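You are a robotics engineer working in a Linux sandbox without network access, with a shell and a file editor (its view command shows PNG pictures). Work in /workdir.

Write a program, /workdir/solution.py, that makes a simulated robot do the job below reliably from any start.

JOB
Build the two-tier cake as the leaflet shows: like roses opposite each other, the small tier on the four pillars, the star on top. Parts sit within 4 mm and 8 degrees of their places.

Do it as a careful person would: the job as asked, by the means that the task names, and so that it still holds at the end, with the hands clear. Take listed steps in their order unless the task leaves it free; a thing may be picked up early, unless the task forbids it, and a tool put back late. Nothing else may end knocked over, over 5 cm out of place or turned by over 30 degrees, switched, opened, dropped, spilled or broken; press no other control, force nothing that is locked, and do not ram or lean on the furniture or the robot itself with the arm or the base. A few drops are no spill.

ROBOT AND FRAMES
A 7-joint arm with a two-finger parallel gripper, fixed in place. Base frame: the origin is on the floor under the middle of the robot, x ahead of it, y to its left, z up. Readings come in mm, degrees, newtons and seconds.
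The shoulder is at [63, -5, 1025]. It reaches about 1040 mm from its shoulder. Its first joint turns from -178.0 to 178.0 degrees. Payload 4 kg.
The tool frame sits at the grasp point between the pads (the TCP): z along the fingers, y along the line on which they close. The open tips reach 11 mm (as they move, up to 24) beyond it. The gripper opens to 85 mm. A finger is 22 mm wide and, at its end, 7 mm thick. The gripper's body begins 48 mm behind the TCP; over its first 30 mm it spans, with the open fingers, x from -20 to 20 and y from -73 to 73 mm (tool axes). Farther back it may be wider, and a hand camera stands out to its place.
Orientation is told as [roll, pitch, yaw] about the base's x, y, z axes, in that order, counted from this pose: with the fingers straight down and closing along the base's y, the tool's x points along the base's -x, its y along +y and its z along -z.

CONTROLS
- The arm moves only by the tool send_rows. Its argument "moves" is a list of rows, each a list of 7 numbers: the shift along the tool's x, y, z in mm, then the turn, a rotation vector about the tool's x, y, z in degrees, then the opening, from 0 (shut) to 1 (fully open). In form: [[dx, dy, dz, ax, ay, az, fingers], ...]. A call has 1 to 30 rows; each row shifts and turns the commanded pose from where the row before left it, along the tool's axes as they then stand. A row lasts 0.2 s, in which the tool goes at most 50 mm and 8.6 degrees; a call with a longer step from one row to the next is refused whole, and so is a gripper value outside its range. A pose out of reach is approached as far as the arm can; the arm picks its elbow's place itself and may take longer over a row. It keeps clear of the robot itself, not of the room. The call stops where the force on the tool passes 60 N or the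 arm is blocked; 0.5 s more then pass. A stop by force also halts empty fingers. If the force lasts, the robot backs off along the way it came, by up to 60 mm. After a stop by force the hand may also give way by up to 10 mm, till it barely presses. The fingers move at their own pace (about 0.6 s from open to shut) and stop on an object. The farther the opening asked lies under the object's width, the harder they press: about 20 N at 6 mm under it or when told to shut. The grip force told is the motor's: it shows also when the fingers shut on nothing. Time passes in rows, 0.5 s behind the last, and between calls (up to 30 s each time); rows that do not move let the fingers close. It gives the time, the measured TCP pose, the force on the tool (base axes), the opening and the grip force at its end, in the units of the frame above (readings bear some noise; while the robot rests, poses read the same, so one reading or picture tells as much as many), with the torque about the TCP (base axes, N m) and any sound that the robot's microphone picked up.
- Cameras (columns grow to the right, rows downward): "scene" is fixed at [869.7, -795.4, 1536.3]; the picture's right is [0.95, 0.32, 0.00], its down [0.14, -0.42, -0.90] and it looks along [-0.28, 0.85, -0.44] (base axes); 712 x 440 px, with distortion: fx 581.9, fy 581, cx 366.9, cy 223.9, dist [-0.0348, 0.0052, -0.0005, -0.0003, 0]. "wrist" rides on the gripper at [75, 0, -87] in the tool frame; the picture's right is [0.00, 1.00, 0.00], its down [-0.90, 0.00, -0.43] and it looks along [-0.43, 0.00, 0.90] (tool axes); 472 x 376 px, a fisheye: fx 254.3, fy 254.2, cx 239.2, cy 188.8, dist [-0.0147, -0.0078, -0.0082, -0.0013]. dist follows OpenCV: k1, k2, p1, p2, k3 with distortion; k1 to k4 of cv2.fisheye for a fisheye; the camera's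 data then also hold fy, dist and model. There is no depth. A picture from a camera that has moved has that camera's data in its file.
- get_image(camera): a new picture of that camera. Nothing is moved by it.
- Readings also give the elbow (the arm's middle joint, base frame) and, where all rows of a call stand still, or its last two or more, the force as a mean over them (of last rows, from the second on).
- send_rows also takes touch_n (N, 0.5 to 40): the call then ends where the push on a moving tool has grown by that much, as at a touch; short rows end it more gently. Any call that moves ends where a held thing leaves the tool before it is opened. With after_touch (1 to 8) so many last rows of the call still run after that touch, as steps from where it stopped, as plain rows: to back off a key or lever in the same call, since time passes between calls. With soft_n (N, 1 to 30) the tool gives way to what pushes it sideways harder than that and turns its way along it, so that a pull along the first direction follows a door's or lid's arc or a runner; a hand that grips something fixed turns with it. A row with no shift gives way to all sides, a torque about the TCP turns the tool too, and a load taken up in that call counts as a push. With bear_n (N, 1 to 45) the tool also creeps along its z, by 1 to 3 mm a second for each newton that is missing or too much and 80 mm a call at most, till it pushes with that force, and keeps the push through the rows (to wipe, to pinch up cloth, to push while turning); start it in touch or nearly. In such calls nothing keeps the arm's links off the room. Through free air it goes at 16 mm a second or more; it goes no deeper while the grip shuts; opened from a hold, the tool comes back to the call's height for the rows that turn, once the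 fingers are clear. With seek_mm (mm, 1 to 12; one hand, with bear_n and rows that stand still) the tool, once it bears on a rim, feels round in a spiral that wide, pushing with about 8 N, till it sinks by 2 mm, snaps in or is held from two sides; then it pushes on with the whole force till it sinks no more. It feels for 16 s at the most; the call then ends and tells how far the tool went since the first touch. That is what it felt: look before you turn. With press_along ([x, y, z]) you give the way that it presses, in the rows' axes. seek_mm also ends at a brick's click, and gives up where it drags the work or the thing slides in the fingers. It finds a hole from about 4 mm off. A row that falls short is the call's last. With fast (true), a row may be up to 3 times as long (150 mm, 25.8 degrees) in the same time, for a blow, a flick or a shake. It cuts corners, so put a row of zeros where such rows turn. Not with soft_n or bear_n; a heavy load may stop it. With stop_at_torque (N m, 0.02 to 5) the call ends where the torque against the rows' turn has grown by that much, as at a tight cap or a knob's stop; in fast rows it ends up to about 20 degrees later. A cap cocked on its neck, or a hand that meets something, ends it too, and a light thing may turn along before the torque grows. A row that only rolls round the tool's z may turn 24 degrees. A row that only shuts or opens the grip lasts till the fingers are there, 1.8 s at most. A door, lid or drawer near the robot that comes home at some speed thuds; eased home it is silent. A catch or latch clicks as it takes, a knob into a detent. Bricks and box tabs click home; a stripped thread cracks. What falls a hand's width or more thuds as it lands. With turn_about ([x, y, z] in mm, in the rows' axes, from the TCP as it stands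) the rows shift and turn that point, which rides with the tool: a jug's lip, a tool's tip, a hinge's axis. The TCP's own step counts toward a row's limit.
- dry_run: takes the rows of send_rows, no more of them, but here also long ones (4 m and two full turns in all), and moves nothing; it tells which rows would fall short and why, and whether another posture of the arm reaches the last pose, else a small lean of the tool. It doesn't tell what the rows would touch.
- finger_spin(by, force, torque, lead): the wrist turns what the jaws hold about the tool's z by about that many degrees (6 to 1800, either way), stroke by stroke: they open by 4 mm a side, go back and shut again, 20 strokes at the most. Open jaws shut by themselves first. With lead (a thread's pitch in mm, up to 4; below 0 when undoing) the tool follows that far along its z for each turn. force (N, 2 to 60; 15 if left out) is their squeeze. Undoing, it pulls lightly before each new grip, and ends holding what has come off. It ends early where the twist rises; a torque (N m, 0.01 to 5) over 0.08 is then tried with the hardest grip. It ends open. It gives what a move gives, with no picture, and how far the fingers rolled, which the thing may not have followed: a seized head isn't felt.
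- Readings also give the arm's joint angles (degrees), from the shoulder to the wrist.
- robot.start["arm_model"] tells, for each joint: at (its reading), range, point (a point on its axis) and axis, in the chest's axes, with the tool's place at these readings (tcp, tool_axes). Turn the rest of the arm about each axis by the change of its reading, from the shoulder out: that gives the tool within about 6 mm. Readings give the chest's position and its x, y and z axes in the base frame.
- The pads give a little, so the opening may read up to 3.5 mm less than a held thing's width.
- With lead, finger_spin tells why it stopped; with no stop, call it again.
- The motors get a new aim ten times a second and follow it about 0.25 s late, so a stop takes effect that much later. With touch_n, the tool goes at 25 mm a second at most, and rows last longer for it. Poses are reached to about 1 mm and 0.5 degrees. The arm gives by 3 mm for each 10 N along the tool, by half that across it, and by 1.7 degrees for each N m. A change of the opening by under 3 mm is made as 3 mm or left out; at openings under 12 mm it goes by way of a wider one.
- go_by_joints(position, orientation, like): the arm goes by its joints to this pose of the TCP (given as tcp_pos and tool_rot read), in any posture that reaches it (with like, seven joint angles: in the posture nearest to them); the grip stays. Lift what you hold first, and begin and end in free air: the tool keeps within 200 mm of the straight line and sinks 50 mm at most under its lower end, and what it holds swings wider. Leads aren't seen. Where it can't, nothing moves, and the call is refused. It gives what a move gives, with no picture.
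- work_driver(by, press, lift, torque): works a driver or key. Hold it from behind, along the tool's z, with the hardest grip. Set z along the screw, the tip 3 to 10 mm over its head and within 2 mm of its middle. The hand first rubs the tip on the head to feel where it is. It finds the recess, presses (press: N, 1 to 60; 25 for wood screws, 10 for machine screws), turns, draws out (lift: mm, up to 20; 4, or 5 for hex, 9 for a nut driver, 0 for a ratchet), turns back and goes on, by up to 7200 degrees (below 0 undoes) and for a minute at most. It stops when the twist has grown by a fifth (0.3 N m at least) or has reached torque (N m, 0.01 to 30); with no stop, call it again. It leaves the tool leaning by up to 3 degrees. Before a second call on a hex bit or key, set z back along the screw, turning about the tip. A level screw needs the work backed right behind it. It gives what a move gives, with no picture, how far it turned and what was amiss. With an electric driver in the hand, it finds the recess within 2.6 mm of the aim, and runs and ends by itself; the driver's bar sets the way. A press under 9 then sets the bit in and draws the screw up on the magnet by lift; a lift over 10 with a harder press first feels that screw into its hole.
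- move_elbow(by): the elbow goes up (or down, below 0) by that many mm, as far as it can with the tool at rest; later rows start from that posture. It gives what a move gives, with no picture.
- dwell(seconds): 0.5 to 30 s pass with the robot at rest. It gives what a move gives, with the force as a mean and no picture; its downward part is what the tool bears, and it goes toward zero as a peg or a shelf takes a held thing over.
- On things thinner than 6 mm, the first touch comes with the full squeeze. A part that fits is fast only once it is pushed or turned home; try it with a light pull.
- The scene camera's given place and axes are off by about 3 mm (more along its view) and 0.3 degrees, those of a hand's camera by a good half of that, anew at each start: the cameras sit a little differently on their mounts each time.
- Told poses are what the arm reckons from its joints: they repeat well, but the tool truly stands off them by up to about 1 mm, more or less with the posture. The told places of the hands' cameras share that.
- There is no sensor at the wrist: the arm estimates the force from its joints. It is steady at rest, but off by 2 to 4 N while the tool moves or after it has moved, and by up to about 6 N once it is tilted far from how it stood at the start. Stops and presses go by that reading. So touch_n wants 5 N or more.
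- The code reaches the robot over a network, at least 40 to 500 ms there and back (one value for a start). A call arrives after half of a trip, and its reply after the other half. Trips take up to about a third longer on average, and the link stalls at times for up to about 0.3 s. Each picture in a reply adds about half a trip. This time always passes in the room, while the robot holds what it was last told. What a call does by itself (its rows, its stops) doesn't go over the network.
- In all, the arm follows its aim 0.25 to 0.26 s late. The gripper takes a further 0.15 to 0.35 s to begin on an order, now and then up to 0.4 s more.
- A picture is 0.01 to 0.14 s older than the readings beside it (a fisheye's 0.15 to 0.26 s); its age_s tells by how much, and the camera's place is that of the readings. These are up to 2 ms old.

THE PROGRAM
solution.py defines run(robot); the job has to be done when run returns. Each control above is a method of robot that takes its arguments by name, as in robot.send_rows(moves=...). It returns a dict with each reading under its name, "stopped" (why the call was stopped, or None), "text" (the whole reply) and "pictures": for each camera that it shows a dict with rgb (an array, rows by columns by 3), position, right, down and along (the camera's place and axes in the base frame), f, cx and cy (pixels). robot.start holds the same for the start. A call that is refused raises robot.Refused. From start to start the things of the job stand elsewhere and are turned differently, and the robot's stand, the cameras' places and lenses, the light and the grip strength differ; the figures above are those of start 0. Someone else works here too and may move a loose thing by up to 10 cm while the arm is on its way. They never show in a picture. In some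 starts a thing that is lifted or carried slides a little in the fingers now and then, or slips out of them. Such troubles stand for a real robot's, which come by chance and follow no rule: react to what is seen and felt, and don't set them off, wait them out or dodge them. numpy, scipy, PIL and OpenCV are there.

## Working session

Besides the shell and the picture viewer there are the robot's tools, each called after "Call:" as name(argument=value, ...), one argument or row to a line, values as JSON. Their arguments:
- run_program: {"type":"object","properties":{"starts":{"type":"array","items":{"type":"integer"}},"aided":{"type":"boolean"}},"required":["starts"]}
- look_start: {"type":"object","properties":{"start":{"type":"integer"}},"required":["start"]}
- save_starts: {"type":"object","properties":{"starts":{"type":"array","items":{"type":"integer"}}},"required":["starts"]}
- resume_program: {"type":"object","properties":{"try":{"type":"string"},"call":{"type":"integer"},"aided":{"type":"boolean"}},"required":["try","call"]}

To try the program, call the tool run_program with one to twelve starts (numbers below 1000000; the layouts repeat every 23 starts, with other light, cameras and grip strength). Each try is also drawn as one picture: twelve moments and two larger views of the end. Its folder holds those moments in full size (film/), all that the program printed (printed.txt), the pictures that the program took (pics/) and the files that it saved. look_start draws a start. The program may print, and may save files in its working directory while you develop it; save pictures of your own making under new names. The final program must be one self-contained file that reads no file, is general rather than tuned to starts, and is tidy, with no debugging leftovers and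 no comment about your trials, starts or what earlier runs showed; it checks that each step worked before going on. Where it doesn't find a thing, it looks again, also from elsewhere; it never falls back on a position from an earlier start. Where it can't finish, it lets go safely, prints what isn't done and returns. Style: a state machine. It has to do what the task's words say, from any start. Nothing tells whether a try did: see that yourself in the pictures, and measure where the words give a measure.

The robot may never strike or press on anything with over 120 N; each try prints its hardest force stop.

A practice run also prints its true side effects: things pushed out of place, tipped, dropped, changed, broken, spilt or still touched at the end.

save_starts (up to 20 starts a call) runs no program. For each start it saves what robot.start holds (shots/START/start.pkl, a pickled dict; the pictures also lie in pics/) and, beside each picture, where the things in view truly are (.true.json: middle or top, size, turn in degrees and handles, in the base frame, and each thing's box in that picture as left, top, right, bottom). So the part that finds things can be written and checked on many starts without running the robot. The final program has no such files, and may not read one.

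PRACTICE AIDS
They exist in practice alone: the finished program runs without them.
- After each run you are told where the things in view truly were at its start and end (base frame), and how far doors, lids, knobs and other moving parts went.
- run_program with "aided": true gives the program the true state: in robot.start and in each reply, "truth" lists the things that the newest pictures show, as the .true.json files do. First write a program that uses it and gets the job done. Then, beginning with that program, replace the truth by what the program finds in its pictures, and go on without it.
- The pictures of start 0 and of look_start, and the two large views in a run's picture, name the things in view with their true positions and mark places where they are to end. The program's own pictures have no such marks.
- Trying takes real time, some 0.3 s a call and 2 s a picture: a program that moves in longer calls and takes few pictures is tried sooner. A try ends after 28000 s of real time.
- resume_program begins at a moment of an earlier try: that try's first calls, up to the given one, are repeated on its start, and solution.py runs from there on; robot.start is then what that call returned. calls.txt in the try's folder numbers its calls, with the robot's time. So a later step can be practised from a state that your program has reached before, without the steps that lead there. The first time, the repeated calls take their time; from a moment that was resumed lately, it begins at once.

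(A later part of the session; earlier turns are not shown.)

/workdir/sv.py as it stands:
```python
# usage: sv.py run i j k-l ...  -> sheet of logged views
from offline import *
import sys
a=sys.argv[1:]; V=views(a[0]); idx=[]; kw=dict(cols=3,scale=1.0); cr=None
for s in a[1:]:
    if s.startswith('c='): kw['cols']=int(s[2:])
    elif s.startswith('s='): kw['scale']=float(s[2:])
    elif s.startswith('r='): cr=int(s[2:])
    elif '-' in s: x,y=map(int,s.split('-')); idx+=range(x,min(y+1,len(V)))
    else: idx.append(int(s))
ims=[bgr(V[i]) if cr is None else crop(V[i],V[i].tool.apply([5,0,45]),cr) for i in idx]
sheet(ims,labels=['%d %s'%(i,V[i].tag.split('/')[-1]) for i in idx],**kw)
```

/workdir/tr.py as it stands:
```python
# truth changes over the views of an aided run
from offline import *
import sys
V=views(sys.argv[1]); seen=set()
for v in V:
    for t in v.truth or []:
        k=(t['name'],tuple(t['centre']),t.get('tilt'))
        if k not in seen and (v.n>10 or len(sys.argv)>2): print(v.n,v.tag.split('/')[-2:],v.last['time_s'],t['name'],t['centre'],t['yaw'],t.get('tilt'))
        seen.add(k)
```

```bash
cd /workdir && grep -v choose runs/012_start0/notes.txt | cut -c1-120| tail -22; python3 tr.py 012 | tail -22;  python3 sv.py 012 57-80 c=5 s=0.6; tail -42 runs/012_start0/moves.txt | cut -c1-175 | head -36
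```

```text
front left pillar/find c101 v33-36 cpu0 t131.8 [ 60.   0. 111.] tilt 0
front left pillar/pick c111 v36-39 cpu0 t141.8 hold [0. 0. 0.] ax [0.0, 0.0, 1.0] w 21.1
      depth 63.61382778722259
front left pillar/insert c120 v39-42 cpu1 t155.1 
front left pillar/check c128 v42-44 cpu0 t162.8 
front right pillar/find c135 v44-46 cpu0 t170.5 [112.  -0. 111.] tilt 0
front right pillar/pick c142 v46-49 cpu0 t181.0 hold [0. 0. 0.] ax [0.0, 0.0, 1.0] w 21.1
      depth 63.406134283335405
front right pillar/insert c151 v49-52 cpu1 t193.9 
front right pillar/check c159 v52-54 cpu0 t201.3 
small tier/fetch_tier c166 v54-61 cpu1 t230.0 hold [31.2 -2.  78. ] ax [0.0, 1.0, -0.0] w 3.5
small tier/set_tier c190 v61-66 cpu1 t242.2 
small tier/check c201 v66-68 cpu0 t258.6 
star/find c212 v68-71 cpu0 t268.3 [ 0.  0. 77.] tilt 0
star/pick c222 v71-74 cpu0 t283.0 hold [ 0.  0. 16.] ax [0.34, 0.0, 0.94] w 5.9
         call 236 stopped in row 14: the force on the tool changed by as much as was ask [] [-1.7, 1.1, 2.6]
      depth 12.231334494541443
         call 238  ['heard: thud'] [-1.3, 1.4, 2.1]
star/insert c232 v74-77 cpu0 t293.0 
star/check c240 v77-79 cpu0 t300.5 
      The cake is built.
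/finish c247 v79-79 cpu0 t300.5 
54 ['look_round', 'look_from'] 205.4 thumb nut [103.0, 661.0, 745.0] 45.0 0
54 ['look_round', 'look_from'] 205.4 thumb nut [39.0, 597.0, 745.0] 45.0 0
54 ['look_round', 'look_from'] 205.4 stamp frame [25.0, 711.0, 755.0] 45.0 0
58 ['g', 'fetch_tier'] 223.4 small cake tier [256.0, 505.0, 921.0] -45.0 0
59 ['g', 'fetch_tier'] 227.9 small cake tier [255.0, 513.0, 927.0] -44.0 10
60 ['g', 'fetch_tier'] 230.0 small cake tier [256.0, 508.0, 962.0] -45.0 1
61 ['g', 'set_tier'] 233.8 small cake tier [471.0, 379.0, 1040.0] -41.0 1
62 ['g', 'set_tier'] 235.6 small cake tier [471.0, 379.0, 1021.0] -41.0 1
63 ['g', 'set_tier'] 238.1 small cake tier [472.0, 379.0, 1007.0] -41.0 1
63 ['g', 'set_tier'] 238.1 cake pillar [467.0, 441.0, 927.0] -14.0 1
63 ['g', 'set_tier'] 238.1 cake pillar [538.0, 380.0, 927.0] -86.0 2
63 ['g', 'set_tier'] 238.1 cake pillar [406.0, 371.0, 927.0] 5.0 1
63 ['g', 'set_tier'] 238.1 cake pillar [476.0, 309.0, 927.0] -6.0 1
64 ['g', 'set_tier'] 239.6 small cake tier [472.0, 376.0, 1006.0] -41.0 0
64 ['g', 'set_tier'] 239.6 cake pillar [538.0, 378.0, 927.0] -86.0 0
72 ['g', 'pick'] 281.0 star topper [639.0, 121.0, 904.0] -45.0 2
73 ['g', 'pick'] 283.0 star topper [641.0, 123.0, 949.0] -45.0 2
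74 ['g', 'insert'] 286.7 star topper [478.0, 371.0, 1101.0] -41.0 2
75 ['g', 'insert'] 290.1 star topper [470.0, 377.0, 1073.0] -41.0 3
76 ['insert', 'let_go'] 291.2 star topper [631.0, 232.0, 902.0] -129.0 80
77 ['look_round', 'look_from'] 297.4 pink sugar rose [768.0, 303.0, 863.0] 52.0 90
77 ['look_round', 'look_from'] 297.4 star topper [651.0, 226.0, 853.0] -127.0 90
165 send_rows n=14 {} t=201.3 p=[451.4, 260.6, 1090.1] r=[-21.2, -0.4, -174.2] F=[-3.0, -0.3, -2.0] T=[0.03, -0.35, -0.15] w=85.0 g=0.1 j=[34.2, 16.8, 19.5, 82.9, -27.0, 79.0,
167 send_rows n=1 {} t=202.1 p=[451.3, 260.8, 1089.9] r=[-21.1, -0.4, -174.2] F=[-3.0, -0.3, -1.9] T=[0.03, -0.34, -0.14] w=85.0 g=0.0 j=[34.2, 16.9, 19.5, 82.9, -27.0, 79.0, 
169 send_rows n=13 {} t=205.4 p=[245.7, 472.6, 1043.6] r=[-0.4, 0.7, -110.0] F=[-0.4, 0.1, 0.2] T=[0.04, 0.03, 0.05] w=85.0 g=0.0 j=[69.8, 27.2, 2.9, 71.2, -1.8, 80.9, 3.0] No
172 send_rows n=8 {} t=207.7 p=[236.3, 444.9, 1032.5] r=[10.9, 12.9, -87.7] F=[-2.3, 0.5, 1.0] T=[-0.05, -0.17, -0.16] w=85.0 g=0.1 j=[71.3, 13.4, -0.8, 96.2, 7.4, 54.8, 15.5]
175 send_rows n=8 {} t=210.0 p=[251.4, 435.8, 1028.1] r=[-9.4, 16.9, -111.9] F=[-1.0, -0.6, 0.8] T=[0.04, -0.13, -0.1] w=85.0 g=0.0 j=[58.4, 13.6, 0.1, 97.6, -14.9, 54.6, 18.3
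177 send_rows n=1 {} t=212.5 p=[251.5, 435.6, 1028.5] r=[-9.6, 17.2, -112.0] F=[-1.6, -0.2, 0.7] T=[-0.03, -0.17, -0.14] w=41.7 g=0.0 j=[58.1, 13.4, 0.0, 97.9, -15.3, 54.3, 18
179 send_rows n=30 {} t=219.5 p=[291.8, 387.4, 976.3] r=[81.3, -9.5, 11.1] F=[-3.5, -4.7, -0.5] T=[0.14, 0.24, -0.55] w=41.7 g=0.0 j=[29.7, 43.0, 17.6, 135.9, -97.0, 92.8, -84
180 send_rows n=4 {} t=220.8 p=[293.8, 385.1, 917.1] r=[81.1, -0.1, 2.9] F=[-3.8, -0.7, -0.5] T=[-0.04, 0.15, -0.54] w=41.7 g=0.1 j=[29.0, 55.4, 15.0, 140.9, -106.0, 97.3, -78
182 send_rows n=10 {'touch_n': 7} t=223.4 p=[292.0, 429.5, 916.7] r=[81.0, -0.1, 2.9] F=[-2.9, -4.3, -2.1] T=[-0.03, 0.05, -0.45] w=42.1 g=0.7 j=[35.5, 54.3, 11.9, 138.2, -114
184 send_rows n=1 {} t=224.7 p=[291.9, 429.3, 917.2] r=[81.0, -0.1, 2.9] F=[-3.0, -4.0, -2.5] T=[0.01, 0.05, -0.46] w=32.4 g=0.7 j=[35.5, 54.2, 11.9, 138.2, -114.9, 94.7, -83.
185 send_rows n=1 {} t=225.8 p=[292.0, 429.1, 916.9] r=[81.0, -0.2, 2.9] F=[-2.9, -4.0, -2.4] T=[0.02, 0.07, -0.45] w=22.6 g=1.0 j=[35.5, 54.2, 11.9, 138.2, -114.8, 94.7, -83.
186 send_rows n=1 {} t=226.8 p=[292.0, 429.0, 916.7] r=[81.0, -0.2, 2.9] F=[-3.0, -3.8, -2.3] T=[0.01, 0.05, -0.46] w=13.3 g=0.5 j=[35.5, 54.3, 11.9, 138.2, -114.8, 94.7, -83.
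187 send_rows n=1 {} t=227.9 p=[291.3, 430.0, 917.4] r=[80.9, -0.2, 2.5] F=[-3.8, -2.8, -1.1] T=[-0.01, 0.08, -0.49] w=3.9 g=17.7 j=[35.8, 54.1, 11.7, 138.6, -115.7, 94.8, -83
189 send_rows n=7 {} t=230.0 p=[292.1, 427.3, 939.6] r=[89.8, 0.2, 2.5] F=[-3.4, -2.7, -5.5] T=[-0.08, 0.07, -0.56] w=3.5 g=16.8 j=[29.6, 58.9, 5.2, 137.5, -112.6, 100.4, -77.
192 send_rows n=13 {} t=233.8 p=[511.8, 300.7, 1018.8] r=[90.2, -0.1, 6.5] F=[-1.4, -4.4, -4.4] T=[-0.34, 0.04, -0.11] w=3.5 g=16.7 j=[5.7, 51.3, 10.5, 98.8, -87.9, 100.9, -11
194 send_rows n=6 {} t=235.6 p=[512.3, 300.6, 999.9] r=[90.3, -0.1, 6.4] F=[-1.3, -2.2, -3.5] T=[-0.48, 0.09, -0.11] w=3.5 g=16.9 j=[5.5, 53.6, 10.2, 98.6, -87.8, 100.7, -117.
196 send_rows n=9 {'touch_n': 6} t=238.1 p=[512.5, 300.4, 985.1] r=[90.4, 0.0, 6.3] F=[-1.5, -4.4, -3.4] T=[-0.16, 0.08, -0.19] w=3.5 g=16.3 j=[5.3, 55.5, 9.9, 98.5, -87.8, 10
198 send_rows n=1 {} t=239.6 p=[512.3, 301.0, 984.7] r=[89.9, -0.1, 6.8] F=[-2.4, -2.1, -2.1] T=[0.13, 0.24, -0.3] w=14.0 g=0.1 j=[5.5, 55.4, 10.0, 98.0, -87.4, 100.4, -116.2]
200 send_rows n=10 {} t=242.2 p=[518.4, 250.7, 985.4] r=[89.9, -0.2, 6.8] F=[-2.2, -1.1, -0.7] T=[-0.09, 0.44, -0.37] w=14.0 g=0.0 j=[-1.5, 55.8, 8.2, 96.0, -81.6, 101.9, -116
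202 send_rows n=1 {} t=243.9 p=[518.3, 250.8, 985.3] r=[89.9, -0.1, 6.8] F=[-2.2, -1.0, -0.7] T=[-0.1, 0.43, -0.38] w=85.0 g=0.0 j=[-1.5, 55.8, 8.2, 96.0, -81.6, 101.9, -116.7
204 send_rows n=30 {} t=250.7 p=[436.8, 206.1, 1217.4] r=[-0.1, 14.9, -151.4] F=[-1.9, -0.5, 2.0] T=[0.11, -0.19, -0.05] w=85.0 g=0.1 j=[18.7, 6.5, -11.5, 70.2, 1.6, 88.6, -1.
205 send_rows n=1 {} t=251.5 p=[437.1, 206.0, 1217.1] r=[-0.1, 14.8, -151.5] F=[-1.9, -0.5, 2.0] T=[0.1, -0.2, -0.04] w=85.0 g=0.0 j=[18.7, 6.5, -11.5, 70.2, 1.5, 88.6, -1.3] 
206 go_by_joints n=0 {'position': [437.23071173664977, 206.47305309504426, 1214.7], 'like': [np.float64(28.711689893263905), np.float64(5.92302622435389), np.float64(-9.534079
208 send_rows n=9 {} t=255.1 p=[403.6, 368.0, 1091.5] r=[24.0, 7.0, -125.4] F=[-1.7, -1.3, 0.1] T=[0.26, -0.25, 0.31] w=85.0 g=0.1 j=[55.3, 22.4, -9.9, 75.6, 29.0, 80.9, -15.6
211 send_rows n=14 {} t=258.6 p=[453.6, 347.2, 1106.7] r=[-13.8, -8.5, 167.4] F=[-1.4, 0.6, 0.1] T=[-0.03, -0.14, -0.04] w=85.0 g=0.1 j=[30.2, 26.0, -3.4, 64.0, -14.1, 86.0, -
213 send_rows n=1 {} t=259.4 p=[453.5, 347.3, 1106.6] r=[-13.7, -8.5, 167.4] F=[-1.4, 0.5, 0.1] T=[-0.03, -0.16, -0.01] w=85.0 g=0.0 j=[30.2, 26.0, -3.4, 64.0, -14.1, 86.0, -4
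215 send_rows n=11 {} t=262.3 p=[642.9, 135.4, 1028.0] r=[7.7, 1.0, 173.2] F=[-2.2, -0.3, -0.2] T=[0.06, -0.29, 0.12] w=85.0 g=0.0 j=[18.4, 44.4, 4.5, 43.9, 4.3, 93.8, -21.8] 
218 send_rows n=9 {} t=264.8 p=[558.6, 162.2, 1005.4] r=[15.0, 29.5, 173.3] F=[0.5, 0.3, 1.8] T=[0.03, 0.08, 0.13] w=85.0 g=0.1 j=[46.0, 23.4, 15.0, 94.7, 30.6, 53.7, -59.9] N
221 send_rows n=14 {} t=268.3 p=[608.4, 132.7, 1041.4] r=[-13.4, -7.1, 107.5] F=[-3.1, -0.4, -0.3] T=[0.02, -0.34, -0.12] w=85.0 g=0.0 j=[17.7, 26.7, 14.9, 75.0, -17.5, 68.1, 
223 send_rows n=1 {} t=269.8 p=[608.3, 132.8, 1041.4] r=[-13.4, -7.0, 107.6] F=[-3.1, -0.4, -0.4] T=[0.02, -0.34, -0.12] w=16.4 g=0.0 j=[17.7, 26.7, 14.9, 75.0, -17.5, 68.1, -
225 send_rows n=30 {} t=276.4 p=[624.2, 137.3, 983.0] r=[0.0, -20.2, -44.8] F=[0.0, -0.4, 1.7] T=[0.15, 0.11, 0.17] w=16.4 g=0.1 j=[11.9, 35.7, -20.8, 74.1, 33.7, 69.2, 95.3] 
226 send_rows n=1 {} t=277.2 p=[624.3, 137.2, 983.4] r=[0.1, -20.2, -44.9] F=[0.0, -0.4, 1.6] T=[0.14, 0.13, 0.16] w=16.4 g=0.0 j=[11.9, 35.7, -20.8, 74.1, 33.7, 69.2, 95.2] N
228 send_rows n=10 {'touch_n': 8} t=279.8 p=[634.9, 126.0, 940.8] r=[0.0, -20.2, -44.9] F=[0.4, 1.7, 3.2] T=[-0.11, 0.06, 0.07] w=16.4 g=0.0 j=[10.8, 38.6, -19.7, 77.1, 35.3, 
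229 send_rows n=1 {} t=281.0 p=[634.2, 125.3, 941.2] r=[-0.3, -20.2, -44.9] F=[-1.7, -0.3, 3.9] T=[-0.2, 0.17, 0.07] w=5.9 g=18.7 j=[10.9, 38.7, -19.7, 76.9, 35.3, 63.9, 93.9]
231 send_rows n=7 {} t=283.0 p=[635.5, 126.4, 986.5] r=[0.1, -20.2, -44.9] F=[-1.0, 1.8, 1.5] T=[-0.05, -0.18, -0.02] w=5.9 g=19.4 j=[10.6, 36.4, -20.7, 72.3, 33.6, 69.7, 97.2
234 send_rows n=13 {} t=286.7 p=[473.0, 374.2, 1138.6] r=[0.0, -20.0, -41.3] F=[-1.8, -0.4, 2.1] T=[0.25, -0.27, 0.24] w=5.9 g=19.7 j=[45.0, 37.7, -22.0, 41.5, 34.0, 105.6, 84
```

View /workdir/v/a.png

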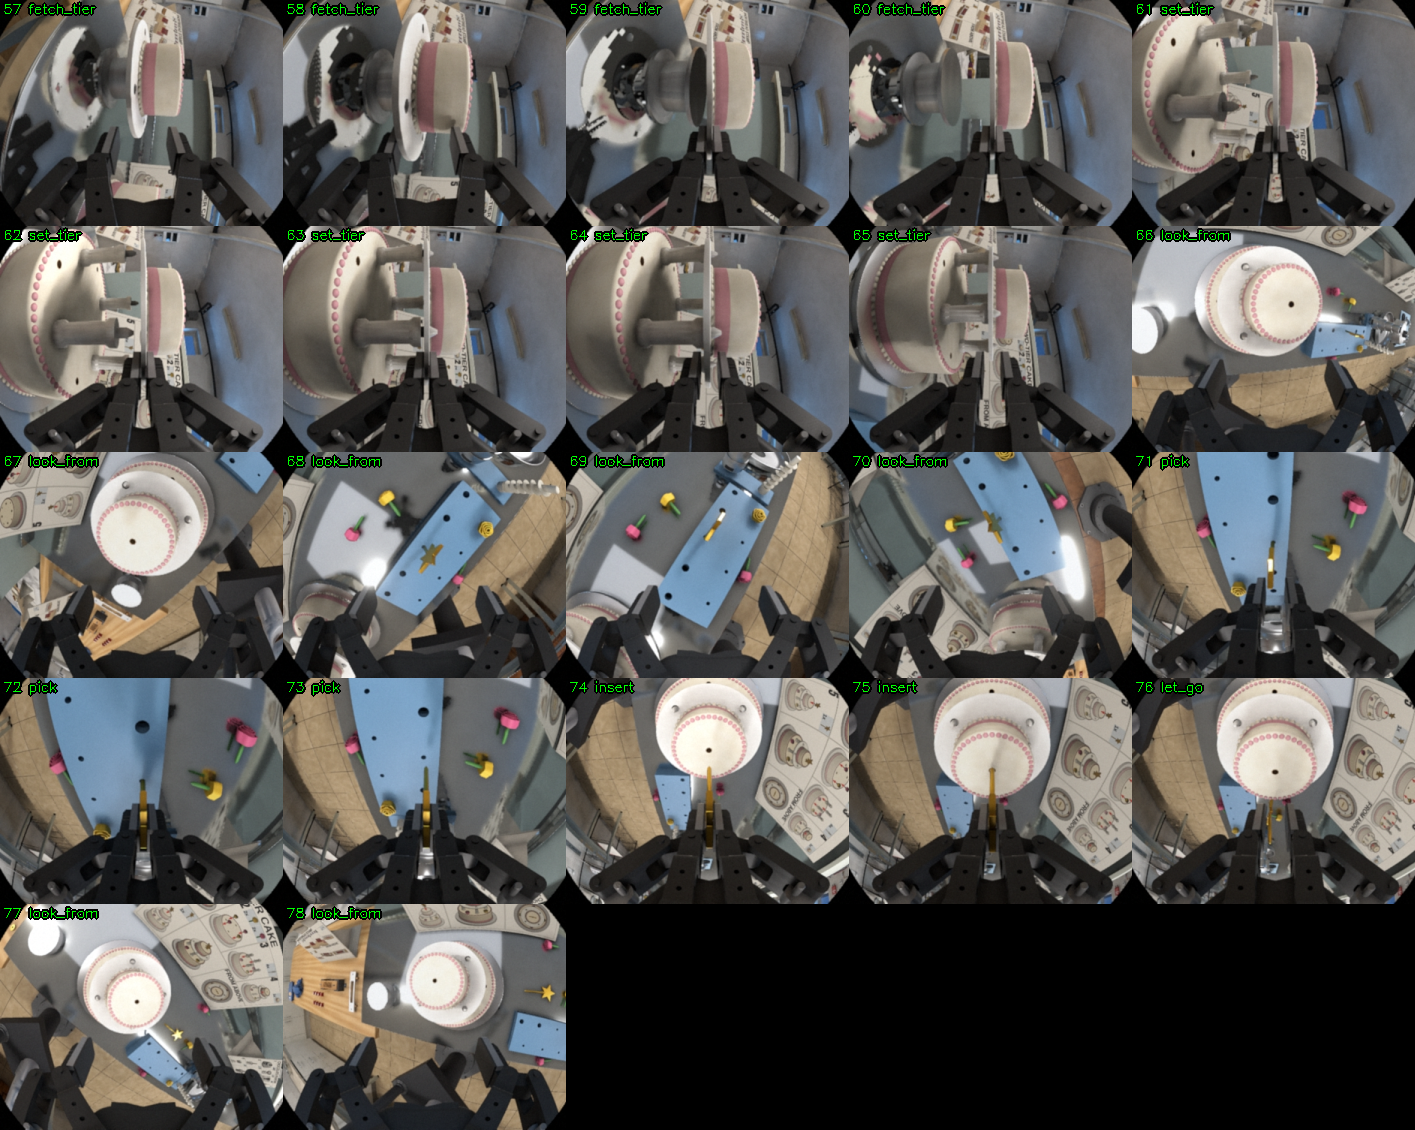

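```bash
cd /workdir && ls && wc -l src/*.py dev/*.py && cat mk.sh && cat src/a_head.py src/b_cam.py src/c_model.py src/d_arm.py
```

```text
__pycache__
cal.pkl
camlib.py
dev
explib.py
kin0.py
lib.py
mk.sh
mont.py
offline.py
pics
runs
shots
solution.py
src
start0
sv.py
t1.py
t2.py
t3.py
t4.py
t5.py
t6.py
tools_view.py
tr.py
v
  171 src/a_head.py
   82 src/b_cam.py
  159 src/c_model.py
   97 src/d_arm.py
  261 src/e_see.py
  204 src/f_parts.py
  302 src/g_plan.py
  375 src/h_job.py
    4 src/z_run.py
   38 dev/hooks.py
   28 dev/run.py
    1 dev/skip.py
   39 dev/survey.py
 1761 total
#!/bin/bash
# usage: mk.sh [extra files]  -> solution.py (and lib.py for offline use)
cd /workdir; cat src/[a-w]_*.py > lib.py; cat lib.py "$@" > solution.py; python3 -m py_compile solution.py
"""Builds the two-tier cake of the leaflet: roses, pillars, small tier, star.

Lengths are in mm, angles in degrees, places in the robot's base frame unless noted.
"""
import enum
import functools
import itertools
from collections import namedtuple

import cv2
import numpy as np
from scipy import ndimage
from scipy.optimize import least_squares
from scipy.spatial.transform import Rotation

# --------------------------------------------------------------------------------------
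# Dimensions of the kit and of the hand
# --------------------------------------------------------------------------------------
COUNTER_HEIGHT = 850.0          # nominal; measured anew from the large tier
CAKE_HEIGHT, CAKE_RADIUS, BOARD_RADIUS = 82.0, 101.0, 125.0
ROSE_HOLES = [(78.0, 0), (0, 78.0), (-78.0, 0), (0, -78.0)]
PILLAR_HOLES = [(46.7, 46.7), (-46.7, 46.7), (-46.7, -46.7), (46.7, -46.7)]
ROSE_HOLE, PILLAR_HOLE, PLATE_HOLE, STAR_HOLE = 6.9, 12.1, 10.3, 7.5    # diameters

# The bench frame has its origin on the counter under the star's socket in the rack,
# x along the rack, away from the cakes, and y towards the wall.
RACK_HEIGHT, SOCKET_DEPTH = 30.0, 25.0
RACK_OUTLINE = (-130.0, 130.0, -82.0, 21.0)
RACK_ROSE_SOCKETS = [(-90.0, -60.0), (-30.0, -60.0), (30.0, -60.0), (90.0, -60.0)]
RACK_PILLAR_SOCKETS = [(-112.0, 0), (-60.0, 0), (60.0, 0), (112.0, 0)]
COUNTER_FRONT, COUNTER_END = -124.0, -665.0
LEAFLET_WIDTH, LEAFLET_LENGTH, LEAFLET_LEAN = 420.0, 303.0, 29.0

# A part's own origin is the point by which it is gripped; its axis runs to its tip.
ROSE_TIP, ROSE_BASE, ROSE_MIDDLE, ROSE_TOP, ROSE_RADIUS = 40.0, 9.5, 1.5, -9.0, 13.0
PILLAR_TIP, PILLAR_BASE, PILLAR_CAP, PILLAR_TOP, PILLAR_RADIUS = 106.0, 36.0, -12.0, -24.0, 11.0
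STAR_TIP, STAR_RADIUS, STAR_THICKNESS = 72.0, 26.0, 6.0
PLATE_RADIUS, PLATE_THICKNESS, STAND_HEIGHT, STAND_RADIUS = 82.0, 4.0, 45.0, 36.0
TIER_RADIUS, TIER_HEIGHT = 50.0, 52.0

FULL_OPENING = 85.0
SPARE_OPENING = 11.0            # how much wider than a part the fingers come and go
APPROACH, HOVER = 45.0, 20.0    # the last straight way to a part; a tip's height over its hole
TIER_PITCH, TIER_OPENING, TIER_RELEASE = 9.0, 42.0, 14.0
POLE, POLE_RADIUS = np.array([-61.0, 174.0]), 30.0          # the mast on the robot's stand

X, Y, Z = np.eye(3)
FINGERS_DOWN = np.diag([-1.0, 1.0, -1.0])


class Trouble(Exception):
    """A step did not work; the state machine decides how to go on."""


# --------------------------------------------------------------------------------------
# Geometry
# --------------------------------------------------------------------------------------
def unit(v):
    v = np.asarray(v, float)
    return v / np.maximum(np.linalg.norm(v, axis=-1, keepdims=True), 1e-9)


def length(v):
    return np.linalg.norm(v, axis=-1)


def dot(a, b):
    return np.sum(a * b, axis=-1)


def sin(angle):
    return np.sin(np.radians(angle))


def cos(angle):
    return np.cos(np.radians(angle))


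def angle_between(a, b):
    return np.degrees(np.arccos(np.clip(dot(unit(a), unit(b)), -1, 1)))


def heading(angle):
    """The level direction at that angle from the base's x."""
    return np.stack([cos(angle), sin(angle), np.zeros_like(angle, float)], -1)


def bearing(v):
    return np.degrees(np.arctan2(v[..., 1], v[..., 0]))


def wrap(angle, period=360.0):
    return (angle + period / 2) % period - period / 2


def turn(axis, angle):
    return Rotation.from_rotvec(unit(axis) * np.asarray(angle, float)[..., None],
                                degrees=True).as_matrix()


def axes(z, x):
    """The rotation with that z axis whose x axis is nearest to x."""
    z = unit(z)
    x = unit(x - z * dot(x, z)[..., None])
    z = np.broadcast_to(z, x.shape)
    return np.stack([x, np.cross(z, x), z], -1)


def ring(radius, count=24):
    return radius * heading(np.arange(count) * 360.0 / count)


def flat(points):
    """Points of a plane as points in space."""
    return np.pad(np.asarray(points, float), ((0, 0), (0, 1)))


class Pose(namedtuple("Pose", "p R")):
    """A place and a rotation."""

    def apply(self, points):
        return np.asarray(points, float) @ self.R.T + self.p

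    def local(self, points):
        return (np.asarray(points, float) - self.p) @ self.R

    def times(self, other):
        return Pose(self.apply(other.p), self.R @ other.R)

    def inverse(self):
        return Pose(-self.p @ self.R, self.R.T)

    def shifted(self, by):
        return Pose(self.p + by, self.R)

    def turned(self, axis, angle, about):
        rotation = turn(axis, angle)
        return Pose(about + rotation @ (self.p - about), rotation @ self.R)

    def gap(self, other):
        """Distance and angle to another pose."""
        angle = Rotation.from_matrix(self.R.T @ other.R).magnitude()
        return length(other.p - self.p), np.degrees(angle)

    @property
    def yaw(self):
        return bearing(self.R[:, 0])

    @property
    def axis(self):
        return self.R[:, 2]


def level_pose(x, y, z, yaw):
    return Pose(np.array([x, y, z], float), turn(Z, yaw))


def stacked(poses):
    return np.array([pose.p for pose in poses]), np.array([pose.R for pose in poses])


def line(start, goal, step=8.0, swing=4.0):
    """Poses along the straight way from start (left out) to goal."""
    distance, angle = start.gap(goal)
    count = int(max(1, np.ceil(distance / step), np.ceil(angle / swing)))
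    shares = np.arange(1, count + 1)[:, None] / count
    whole = Rotation.from_matrix(start.R.T @ goal.R).as_rotvec()
    rotations = start.R @ Rotation.from_rotvec(shares * whole).as_matrix()
    return [Pose(p, R) for p, R in zip(start.p + shares * (goal.p - start.p), rotations)]


# --------------------------------------------------------------------------------------
# The wrist camera
# --------------------------------------------------------------------------------------
class View:
    """A fisheye picture. mount is the shared, calibrated error of the camera's seat."""

    def __init__(self, picture, tool, opening, mount):
        self.rgb = np.asarray(picture["rgb"], np.float32)
        self.tool, self.opening, self.mount = tool, opening, mount
        left, _, right = np.linalg.svd(
            np.column_stack([picture["right"], picture["down"], picture["along"]]))
        self.told = Pose(np.array(picture["position"], float), left @ right)
        self.focal = np.array([picture["f"], picture["fy"]], float)
        self.centre = np.array([picture["cx"], picture["cy"]], float)
        self.lens = np.r_[np.asarray(picture["dist"], float)[::-1], 1.0]
        self.tints = {}

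    @property
    def pose(self):
        error = Rotation.from_rotvec(self.mount[3:], degrees=True).as_matrix()
        return self.told.times(Pose(self.mount[:3], error))

    @property
    def eye(self):
        return self.told.apply(self.mount[:3])

    def project(self, points):
        q = self.pose.local(points)
        off_axis = np.maximum(np.hypot(q[..., 0], q[..., 1]), 1e-9)
        angle = np.arctan2(off_axis, q[..., 2])
        bent = angle * np.polyval(self.lens, np.minimum(angle, 1.2) ** 2)
        return q[..., :2] * (bent / off_axis)[..., None] * self.focal + self.centre

    def ray(self, pixels):
        offset = (np.asarray(pixels, float) - self.centre) / self.focal
        bent = angle = np.maximum(length(offset), 1e-9)
        for _ in range(10):
            angle = bent / np.polyval(self.lens, np.minimum(angle, 1.2) ** 2)
        return np.concatenate([offset * (np.sin(angle) / bent)[..., None],
                               np.cos(angle)[..., None]], -1) @ self.pose.R.T

    def on_plane(self, pixels, point, normal=Z):
        rays = self.ray(pixels)
        return self.eye + rays * (dot(point - self.eye, normal) / dot(rays, normal))[..., None]

    def sample(self, image, points):
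        """The image's values where these points show."""
        pixels = self.project(points).astype(np.float32)
        rows = np.resize(pixels, (-(-pixels.size // 2048), 1024, 2))
        values = cv2.remap(image, rows, None, cv2.INTER_LINEAR)
        values = values.reshape((-1,) + image.shape[2:])[:pixels.size // 2]
        return values.reshape(pixels.shape[:-1] + image.shape[2:])

    @property
    def unhidden(self):
        """1 where the picture shows the room, 0 on the hand and beyond the lens's rim."""
        if not hasattr(self, "_unhidden"):
            mask = np.zeros(self.rgb.shape[:2], np.float32)
            cv2.circle(mask, tuple(int(c) for c in self.centre), int(0.99 * self.focal[0]), 1.0, -1)
            mask[:2] = mask[-2:] = mask[:, :2] = mask[:, -2:] = 0
            for corners in finger_solids(self.opening):
                pixels = self.project(self.tool.apply(corners)).round().astype(np.int32)
                cv2.fillConvexPoly(mask, cv2.convexHull(pixels), 0.0)
            self._unhidden = cv2.erode(mask, np.ones((3, 3), np.uint8))
        return self._unhidden

    def sees(self, points):
        return self.sample(self.unhidden, points) > 0.99

    def scale(self, point):
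        """Pixels for each mm at that point."""
        return self.focal[0] / length(point - self.eye)


def intersect(eyes, rays):
    """The point nearest to all rays, and its largest distance from one."""
    eyes, rays = np.asarray(eyes), np.asarray(rays)
    across = np.eye(3) - rays[:, :, None] * rays[:, None, :]
    point = np.linalg.lstsq(across.sum(0), np.einsum("nij,nj->i", across, eyes), rcond=None)[0]
    return point, length(np.einsum("nij,nj->ni", across, point - eyes)).max()


# --------------------------------------------------------------------------------------
# Shapes of the hand and of the obstacles
# --------------------------------------------------------------------------------------
def finger_sections(opening):
    """The links of the finger at +y: (half width along x, outline in y and z)."""
    pad = opening / 2
    tip = np.sqrt(57.0 ** 2 - (pad - 5.5) ** 2) - 32.0
    elbow = (np.interp(opening, [0, 40, 85], [63, 68, 73]),
             np.interp(opening, [0, 40, 85], [-59, -75, -90]))
    return [
        (11.0, [(pad, tip), (pad + 7, tip), (pad + 7, tip - 38), (pad, tip - 38)]),
        (8.5, [(pad + 7, tip - 7), (pad + 13.5, tip - 7), (pad + 13.5, tip - 38),
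               (pad + 7, tip - 38)]),
        (15.0, [(pad + 2, tip - 38), (pad + 14, tip - 37), (pad + 32, tip - 45),
                (pad + 33, tip - 56), (pad + 2, tip - 56)]),
        (19.5, [(pad + 2, tip - 56), (pad + 35, tip - 55), (elbow[0], elbow[1] + 4),
                (elbow[0] - 2, elbow[1] - 8), (30, -95), (8, -85)]),
    ]


def finger_solids(opening):
    """The corners of the convex pieces of both fingers and the palm, in the tool frame."""
    solids = [np.array(list(itertools.product((-12, 12), (-30, 30), (-48, -90))), float)]
    for (half, outline), side in itertools.product(finger_sections(opening), (-1, 1)):
        solids.append(np.array([(x, side * y, z) for x in (-half, half) for y, z in outline]))
    return solids


@functools.lru_cache(maxsize=64)
def hand_spheres(opening):
    """Rows of x, y, z and radius that cover the hand, its cameras and the last link."""
    spheres = []
    for (half, outline), side in itertools.product(finger_sections(opening), (-1, 1)):
        for a, b in zip(outline, outline[1:] + outline[:1]):
            count = int(np.ceil(length(np.subtract(b, a)) / (9 if half < 12 else 14)))
            spheres += [(x, side * y, z, 0) for y, z in np.linspace(a, b, count, endpoint=False)
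                        for x in (-half, 0, half)]
    spheres += [(0, y, -68, 21) for y in (-20, 0, 20)]
    spheres += [(0, 0, z, 39) for z in range(-105, -170, -16)]
    spheres += [(0, 0, z, 47) for z in range(-190, -330, -24)]
    spheres += [(x, y, z, 1) for x in (-56, -43, -30) for y in (-17, 0, 17)
                for z in (-80, -93, -106, -120)]
    spheres += [(80, y, -100, 21) for y in (-8, 8)] + [(52, 0, -118, 14)]
    spheres += [(x, y, -150, 20) for x in (45, 62) for y in (-30, -10, 10, 30)]
    return np.array(spheres, float)


class Box:
    def __init__(self, frame, xs, ys, zs):
        spans = np.array([xs, ys, zs], float)
        self.frame = Pose(frame.apply(spans.mean(1)), frame.R)
        self.half = np.abs(spans[:, 1] - spans[:, 0]) / 2

    def distance(self, points):
        beyond = np.abs(self.frame.local(points)) - self.half
        return length(np.maximum(beyond, 0)) + np.minimum(beyond.max(-1), 0)


class Cylinder:
    def __init__(self, point, axis, radius, start, end):
        self.middle = point + axis * (start + end) / 2
        self.axis, self.radius, self.half = axis, radius, abs(end - start) / 2

    def distance(self, points):
        offset = points - self.middle
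        along = offset @ self.axis
        out = np.sqrt(np.maximum(dot(offset, offset) - along ** 2, 0)) - self.radius
        up = np.abs(along) - self.half
        return np.hypot(np.maximum(out, 0), np.maximum(up, 0)) + np.minimum(np.maximum(out, up), 0)


def clearance(solids, places, rotations, spheres):
    """For each tool pose, the least gap between the spheres and the solids."""
    points = spheres[:, :3] @ np.swapaxes(rotations, 1, 2) + places[:, None]
    reach = (length(spheres[:, :3]) + spheres[:, 3]).max()
    least = np.full(len(places), 100.0)
    for solid in solids:
        near = (solid.distance(places) < reach + least) & (least > -5)
        if near.any():
            gaps = (solid.distance(points[near]) - spheres[:, 3]).min(1)
            least[near] = np.minimum(least[near], gaps)
    return least


# --------------------------------------------------------------------------------------
# The arm's reach
# --------------------------------------------------------------------------------------
class Kinematics:
    """The arm as ball joint, hinge and ball joint, with the elbow near its top."""

    SWIVELS = np.array([-45.0, -30.0, -15.0, 0.0, 15.0, 30.0, 45.0])
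    FLANGE = np.diag([-1.0, -1.0, 1.0])

    def __init__(self, start):
        model = start["arm_model"]
        points = np.array(model["point"], float) + start["chest position"]
        self.shoulder = np.array([points[0, 0], points[0, 1], points[1, 2]])
        self.upper, self.fore = length(points[3] - points[1]), length(points[5] - points[3])
        self.hand = length(np.add(model["tcp"], start["chest position"]) - points[5])
        self.limit = np.array(model["range"], float)[:, 1]

    def solve(self, places, rotations):
        """Joint angles for each pose, and their strain: about 0 at ease, inf out of reach."""
        wrist = (places - self.hand * rotations[:, :, 2])[:, None]
        span = length(wrist - self.shoulder)[..., None]
        along = (wrist - self.shoulder) / span
        up = unit(Z - along * along[..., 2:])
        near = np.clip((self.upper ** 2 + span ** 2 - self.fore ** 2) / (2 * self.upper * span),
                       -1, 1)
        swivel = self.SWIVELS[None, :, None]
        upper = near * along + np.sqrt(1 - near ** 2) * (
            cos(swivel) * up + sin(swivel) * np.cross(along, up))
        elbow = self.shoulder + self.upper * upper
        fore = unit(wrist - elbow)
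        hinge = unit(np.cross(upper, fore))
        frame = np.stack([np.cross(hinge, fore), hinge, fore], -1)
        m = np.swapaxes(frame, -1, -2) @ (rotations @ self.FLANGE)[:, None]

        forward = np.sign(dot(np.cross(Z, upper), hinge) + 1e-9)
        q1 = bearing(upper * forward[..., None])
        side = heading(q1 + 90)
        joints = np.stack([
            q1, angle_between(upper, Z) * forward,
            -np.degrees(np.arctan2(dot(np.cross(side, hinge), upper), dot(side, hinge))),
            angle_between(upper, fore), -bearing(m[..., :2, 2]),
            np.degrees(np.arccos(np.clip(m[..., 2, 2], -1, 1))),
            -np.degrees(np.arctan2(m[..., 2, 1], -m[..., 2, 0]))], -1)

        shares = np.linspace(0, 1, 5)[:, None, None, None]
        links = np.concatenate([self.shoulder + shares * (elbow - self.shoulder),
                                elbow + shares * (wrist - elbow),
                                np.broadcast_to(wrist + shares * (places[:, None] - wrist),
                                                (5,) + elbow.shape)])
        from_pole = length(links[..., :2] - POLE).min(0) - POLE_RADIUS - 65
        from_base = length(links[10:, ..., :2] - self.shoulder[:2]).min(0) - 150
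        room = np.stack([self.limit[3] - 3 - joints[..., 3], joints[..., 3] - 14,
                         self.limit[4] - 10 - np.abs(joints[..., 4]),
                         self.limit[5] - 4 - joints[..., 5], joints[..., 5] - 12,
                         self.limit[6] - 7 - np.abs(joints[..., 6]),
                         from_pole / 3, from_base / 3], -1)
        strain = np.exp(-np.maximum(room, 0) / 8).sum(-1) + (self.SWIVELS / 45) ** 2
        strain[room.min(-1) < 0] = np.inf
        best, rows = strain.argmin(1), np.arange(len(places))
        return joints[rows, best], strain[rows, best]

    def strain(self, poses):
        return self.solve(*stacked(poses))[1]

    def rotations(self, joints):
        """The tool's rotations at these joint angles."""
        result = np.eye(3)
        for axis, angles in zip((Z, Y, -Z, Y, -Z, Y, -Z), joints.T):
            result = result @ turn(axis, angles)
        return result @ self.FLANGE

    def outward(self, point):
        return unit((point - self.shoulder) * [1, 1, 0])


# --------------------------------------------------------------------------------------
# Moving the arm
# --------------------------------------------------------------------------------------
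class Arm:
    """The robot in absolute poses: pose is the measured one, aim the commanded one."""

    def __init__(self, robot):
        self.robot = robot
        self.kinematics = Kinematics(robot.start)
        self.mount = np.zeros(6)
        self.read(robot.start)
        self.aim = self.pose
        self.asked = min(self.opening, FULL_OPENING)
        self.camera = self.pose.inverse().times(
            View(robot.start["pictures"]["wrist"], self.pose, self.opening, self.mount).told)

    def read(self, reply):
        rotation = Rotation.from_euler("xyz", reply["tool_rot"], degrees=True).as_matrix()
        self.pose = Pose(np.array(reply["tcp_pos"], float), rotation @ FINGERS_DOWN)
        self.opening = reply["grip_width"]
        self.force = np.array(reply["ft_force"], float)
        self.joints = np.array(reply["joint angles"], float)
        self.stopped = reply.get("stopped")

    def rows(self, path):
        result = []
        for before, after in zip([self.aim] + path, path):
            step = before.inverse().times(after)
            swing = Rotation.from_matrix(step.R).as_rotvec(degrees=True)
            result.append([float(v) for v in (*step.p, *swing, self.asked / FULL_OPENING)])
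        return result

    def follow(self, path, **guard):
        """Goes through the poses, a row each. False if the arm was stopped or fell short."""
        path = path + path[-1:]
        for first in range(0, len(path), 30):
            piece = path[first:first + 30]
            self.read(self.robot.send_rows(moves=self.rows(piece), **guard))
            self.aim = piece[-1]
            distance, angle = self.pose.gap(self.aim)
            if self.stopped or distance > 6 or angle > 3:
                self.aim = self.pose
                return False
        return True

    def straight(self, goal, step=20.0, swing=6.0, **guard):
        return self.follow(line(self.aim, goal, step, swing), **guard)

    def glide(self, path, step=45.0, swing=8.0):
        """Follows a finely sampled path with a soft start and end."""
        gaps = np.array([a.gap(b) for a, b in zip([self.aim] + path, path)])
        effort = np.r_[0, np.cumsum(np.maximum(gaps[:, 0] / step, gaps[:, 1] / swing) + 1e-6)]
        count = int(np.ceil(effort[-1])) + 3
        speeds = np.minimum(np.minimum(np.arange(1, count + 1), np.arange(count, 0, -1)) / 3, 1)
        poses, result = [self.aim] + path, []
        for mark in np.interp(np.cumsum(speeds) / speeds.sum() * effort[-1], effort,
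                              np.arange(len(poses))):
            index = min(int(mark), len(path) - 1)
            step_between = poses[index].inverse().times(poses[index + 1])
            share = mark - index
            swing_between = Rotation.from_matrix(step_between.R).as_rotvec()
            result.append(poses[index].times(Pose(
                share * step_between.p, Rotation.from_rotvec(share * swing_between).as_matrix())))
        return self.follow(result)

    def reaches(self, path):
        """Asks the robot whether it can follow the path from its present posture."""
        picks = np.unique(np.linspace(0, len(path) - 1, min(len(path), 28)).round().astype(int))
        reply = self.robot.dry_run(moves=self.rows([path[i] for i in picks]))
        return "fall short" not in reply["text"]

    def jump(self, goal, like):
        """Changes the posture; for free air only."""
        orientation = Rotation.from_matrix(goal.R @ FINGERS_DOWN).as_euler("xyz", degrees=True)
        try:
            self.read(self.robot.go_by_joints(position=goal.p.tolist(), like=list(like),
                                              orientation=orientation.tolist()))
        except self.robot.Refused:
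            return False
        arrived = not self.stopped and self.pose.gap(goal)[0] < 6
        self.aim = goal if arrived else self.pose
        return arrived

    def grip(self, opening):
        self.asked = float(np.clip(opening, 0, FULL_OPENING))
        self.read(self.robot.send_rows(moves=self.rows([self.aim])))

    def rest(self):
        self.read(self.robot.dwell(seconds=0.5))

    def look(self):
        picture = self.robot.get_image(camera="wrist")["pictures"]["wrist"]
        view = View(picture, self.pose, self.opening, self.mount)
        view.tool = view.told.times(self.camera.inverse())
        return view
```

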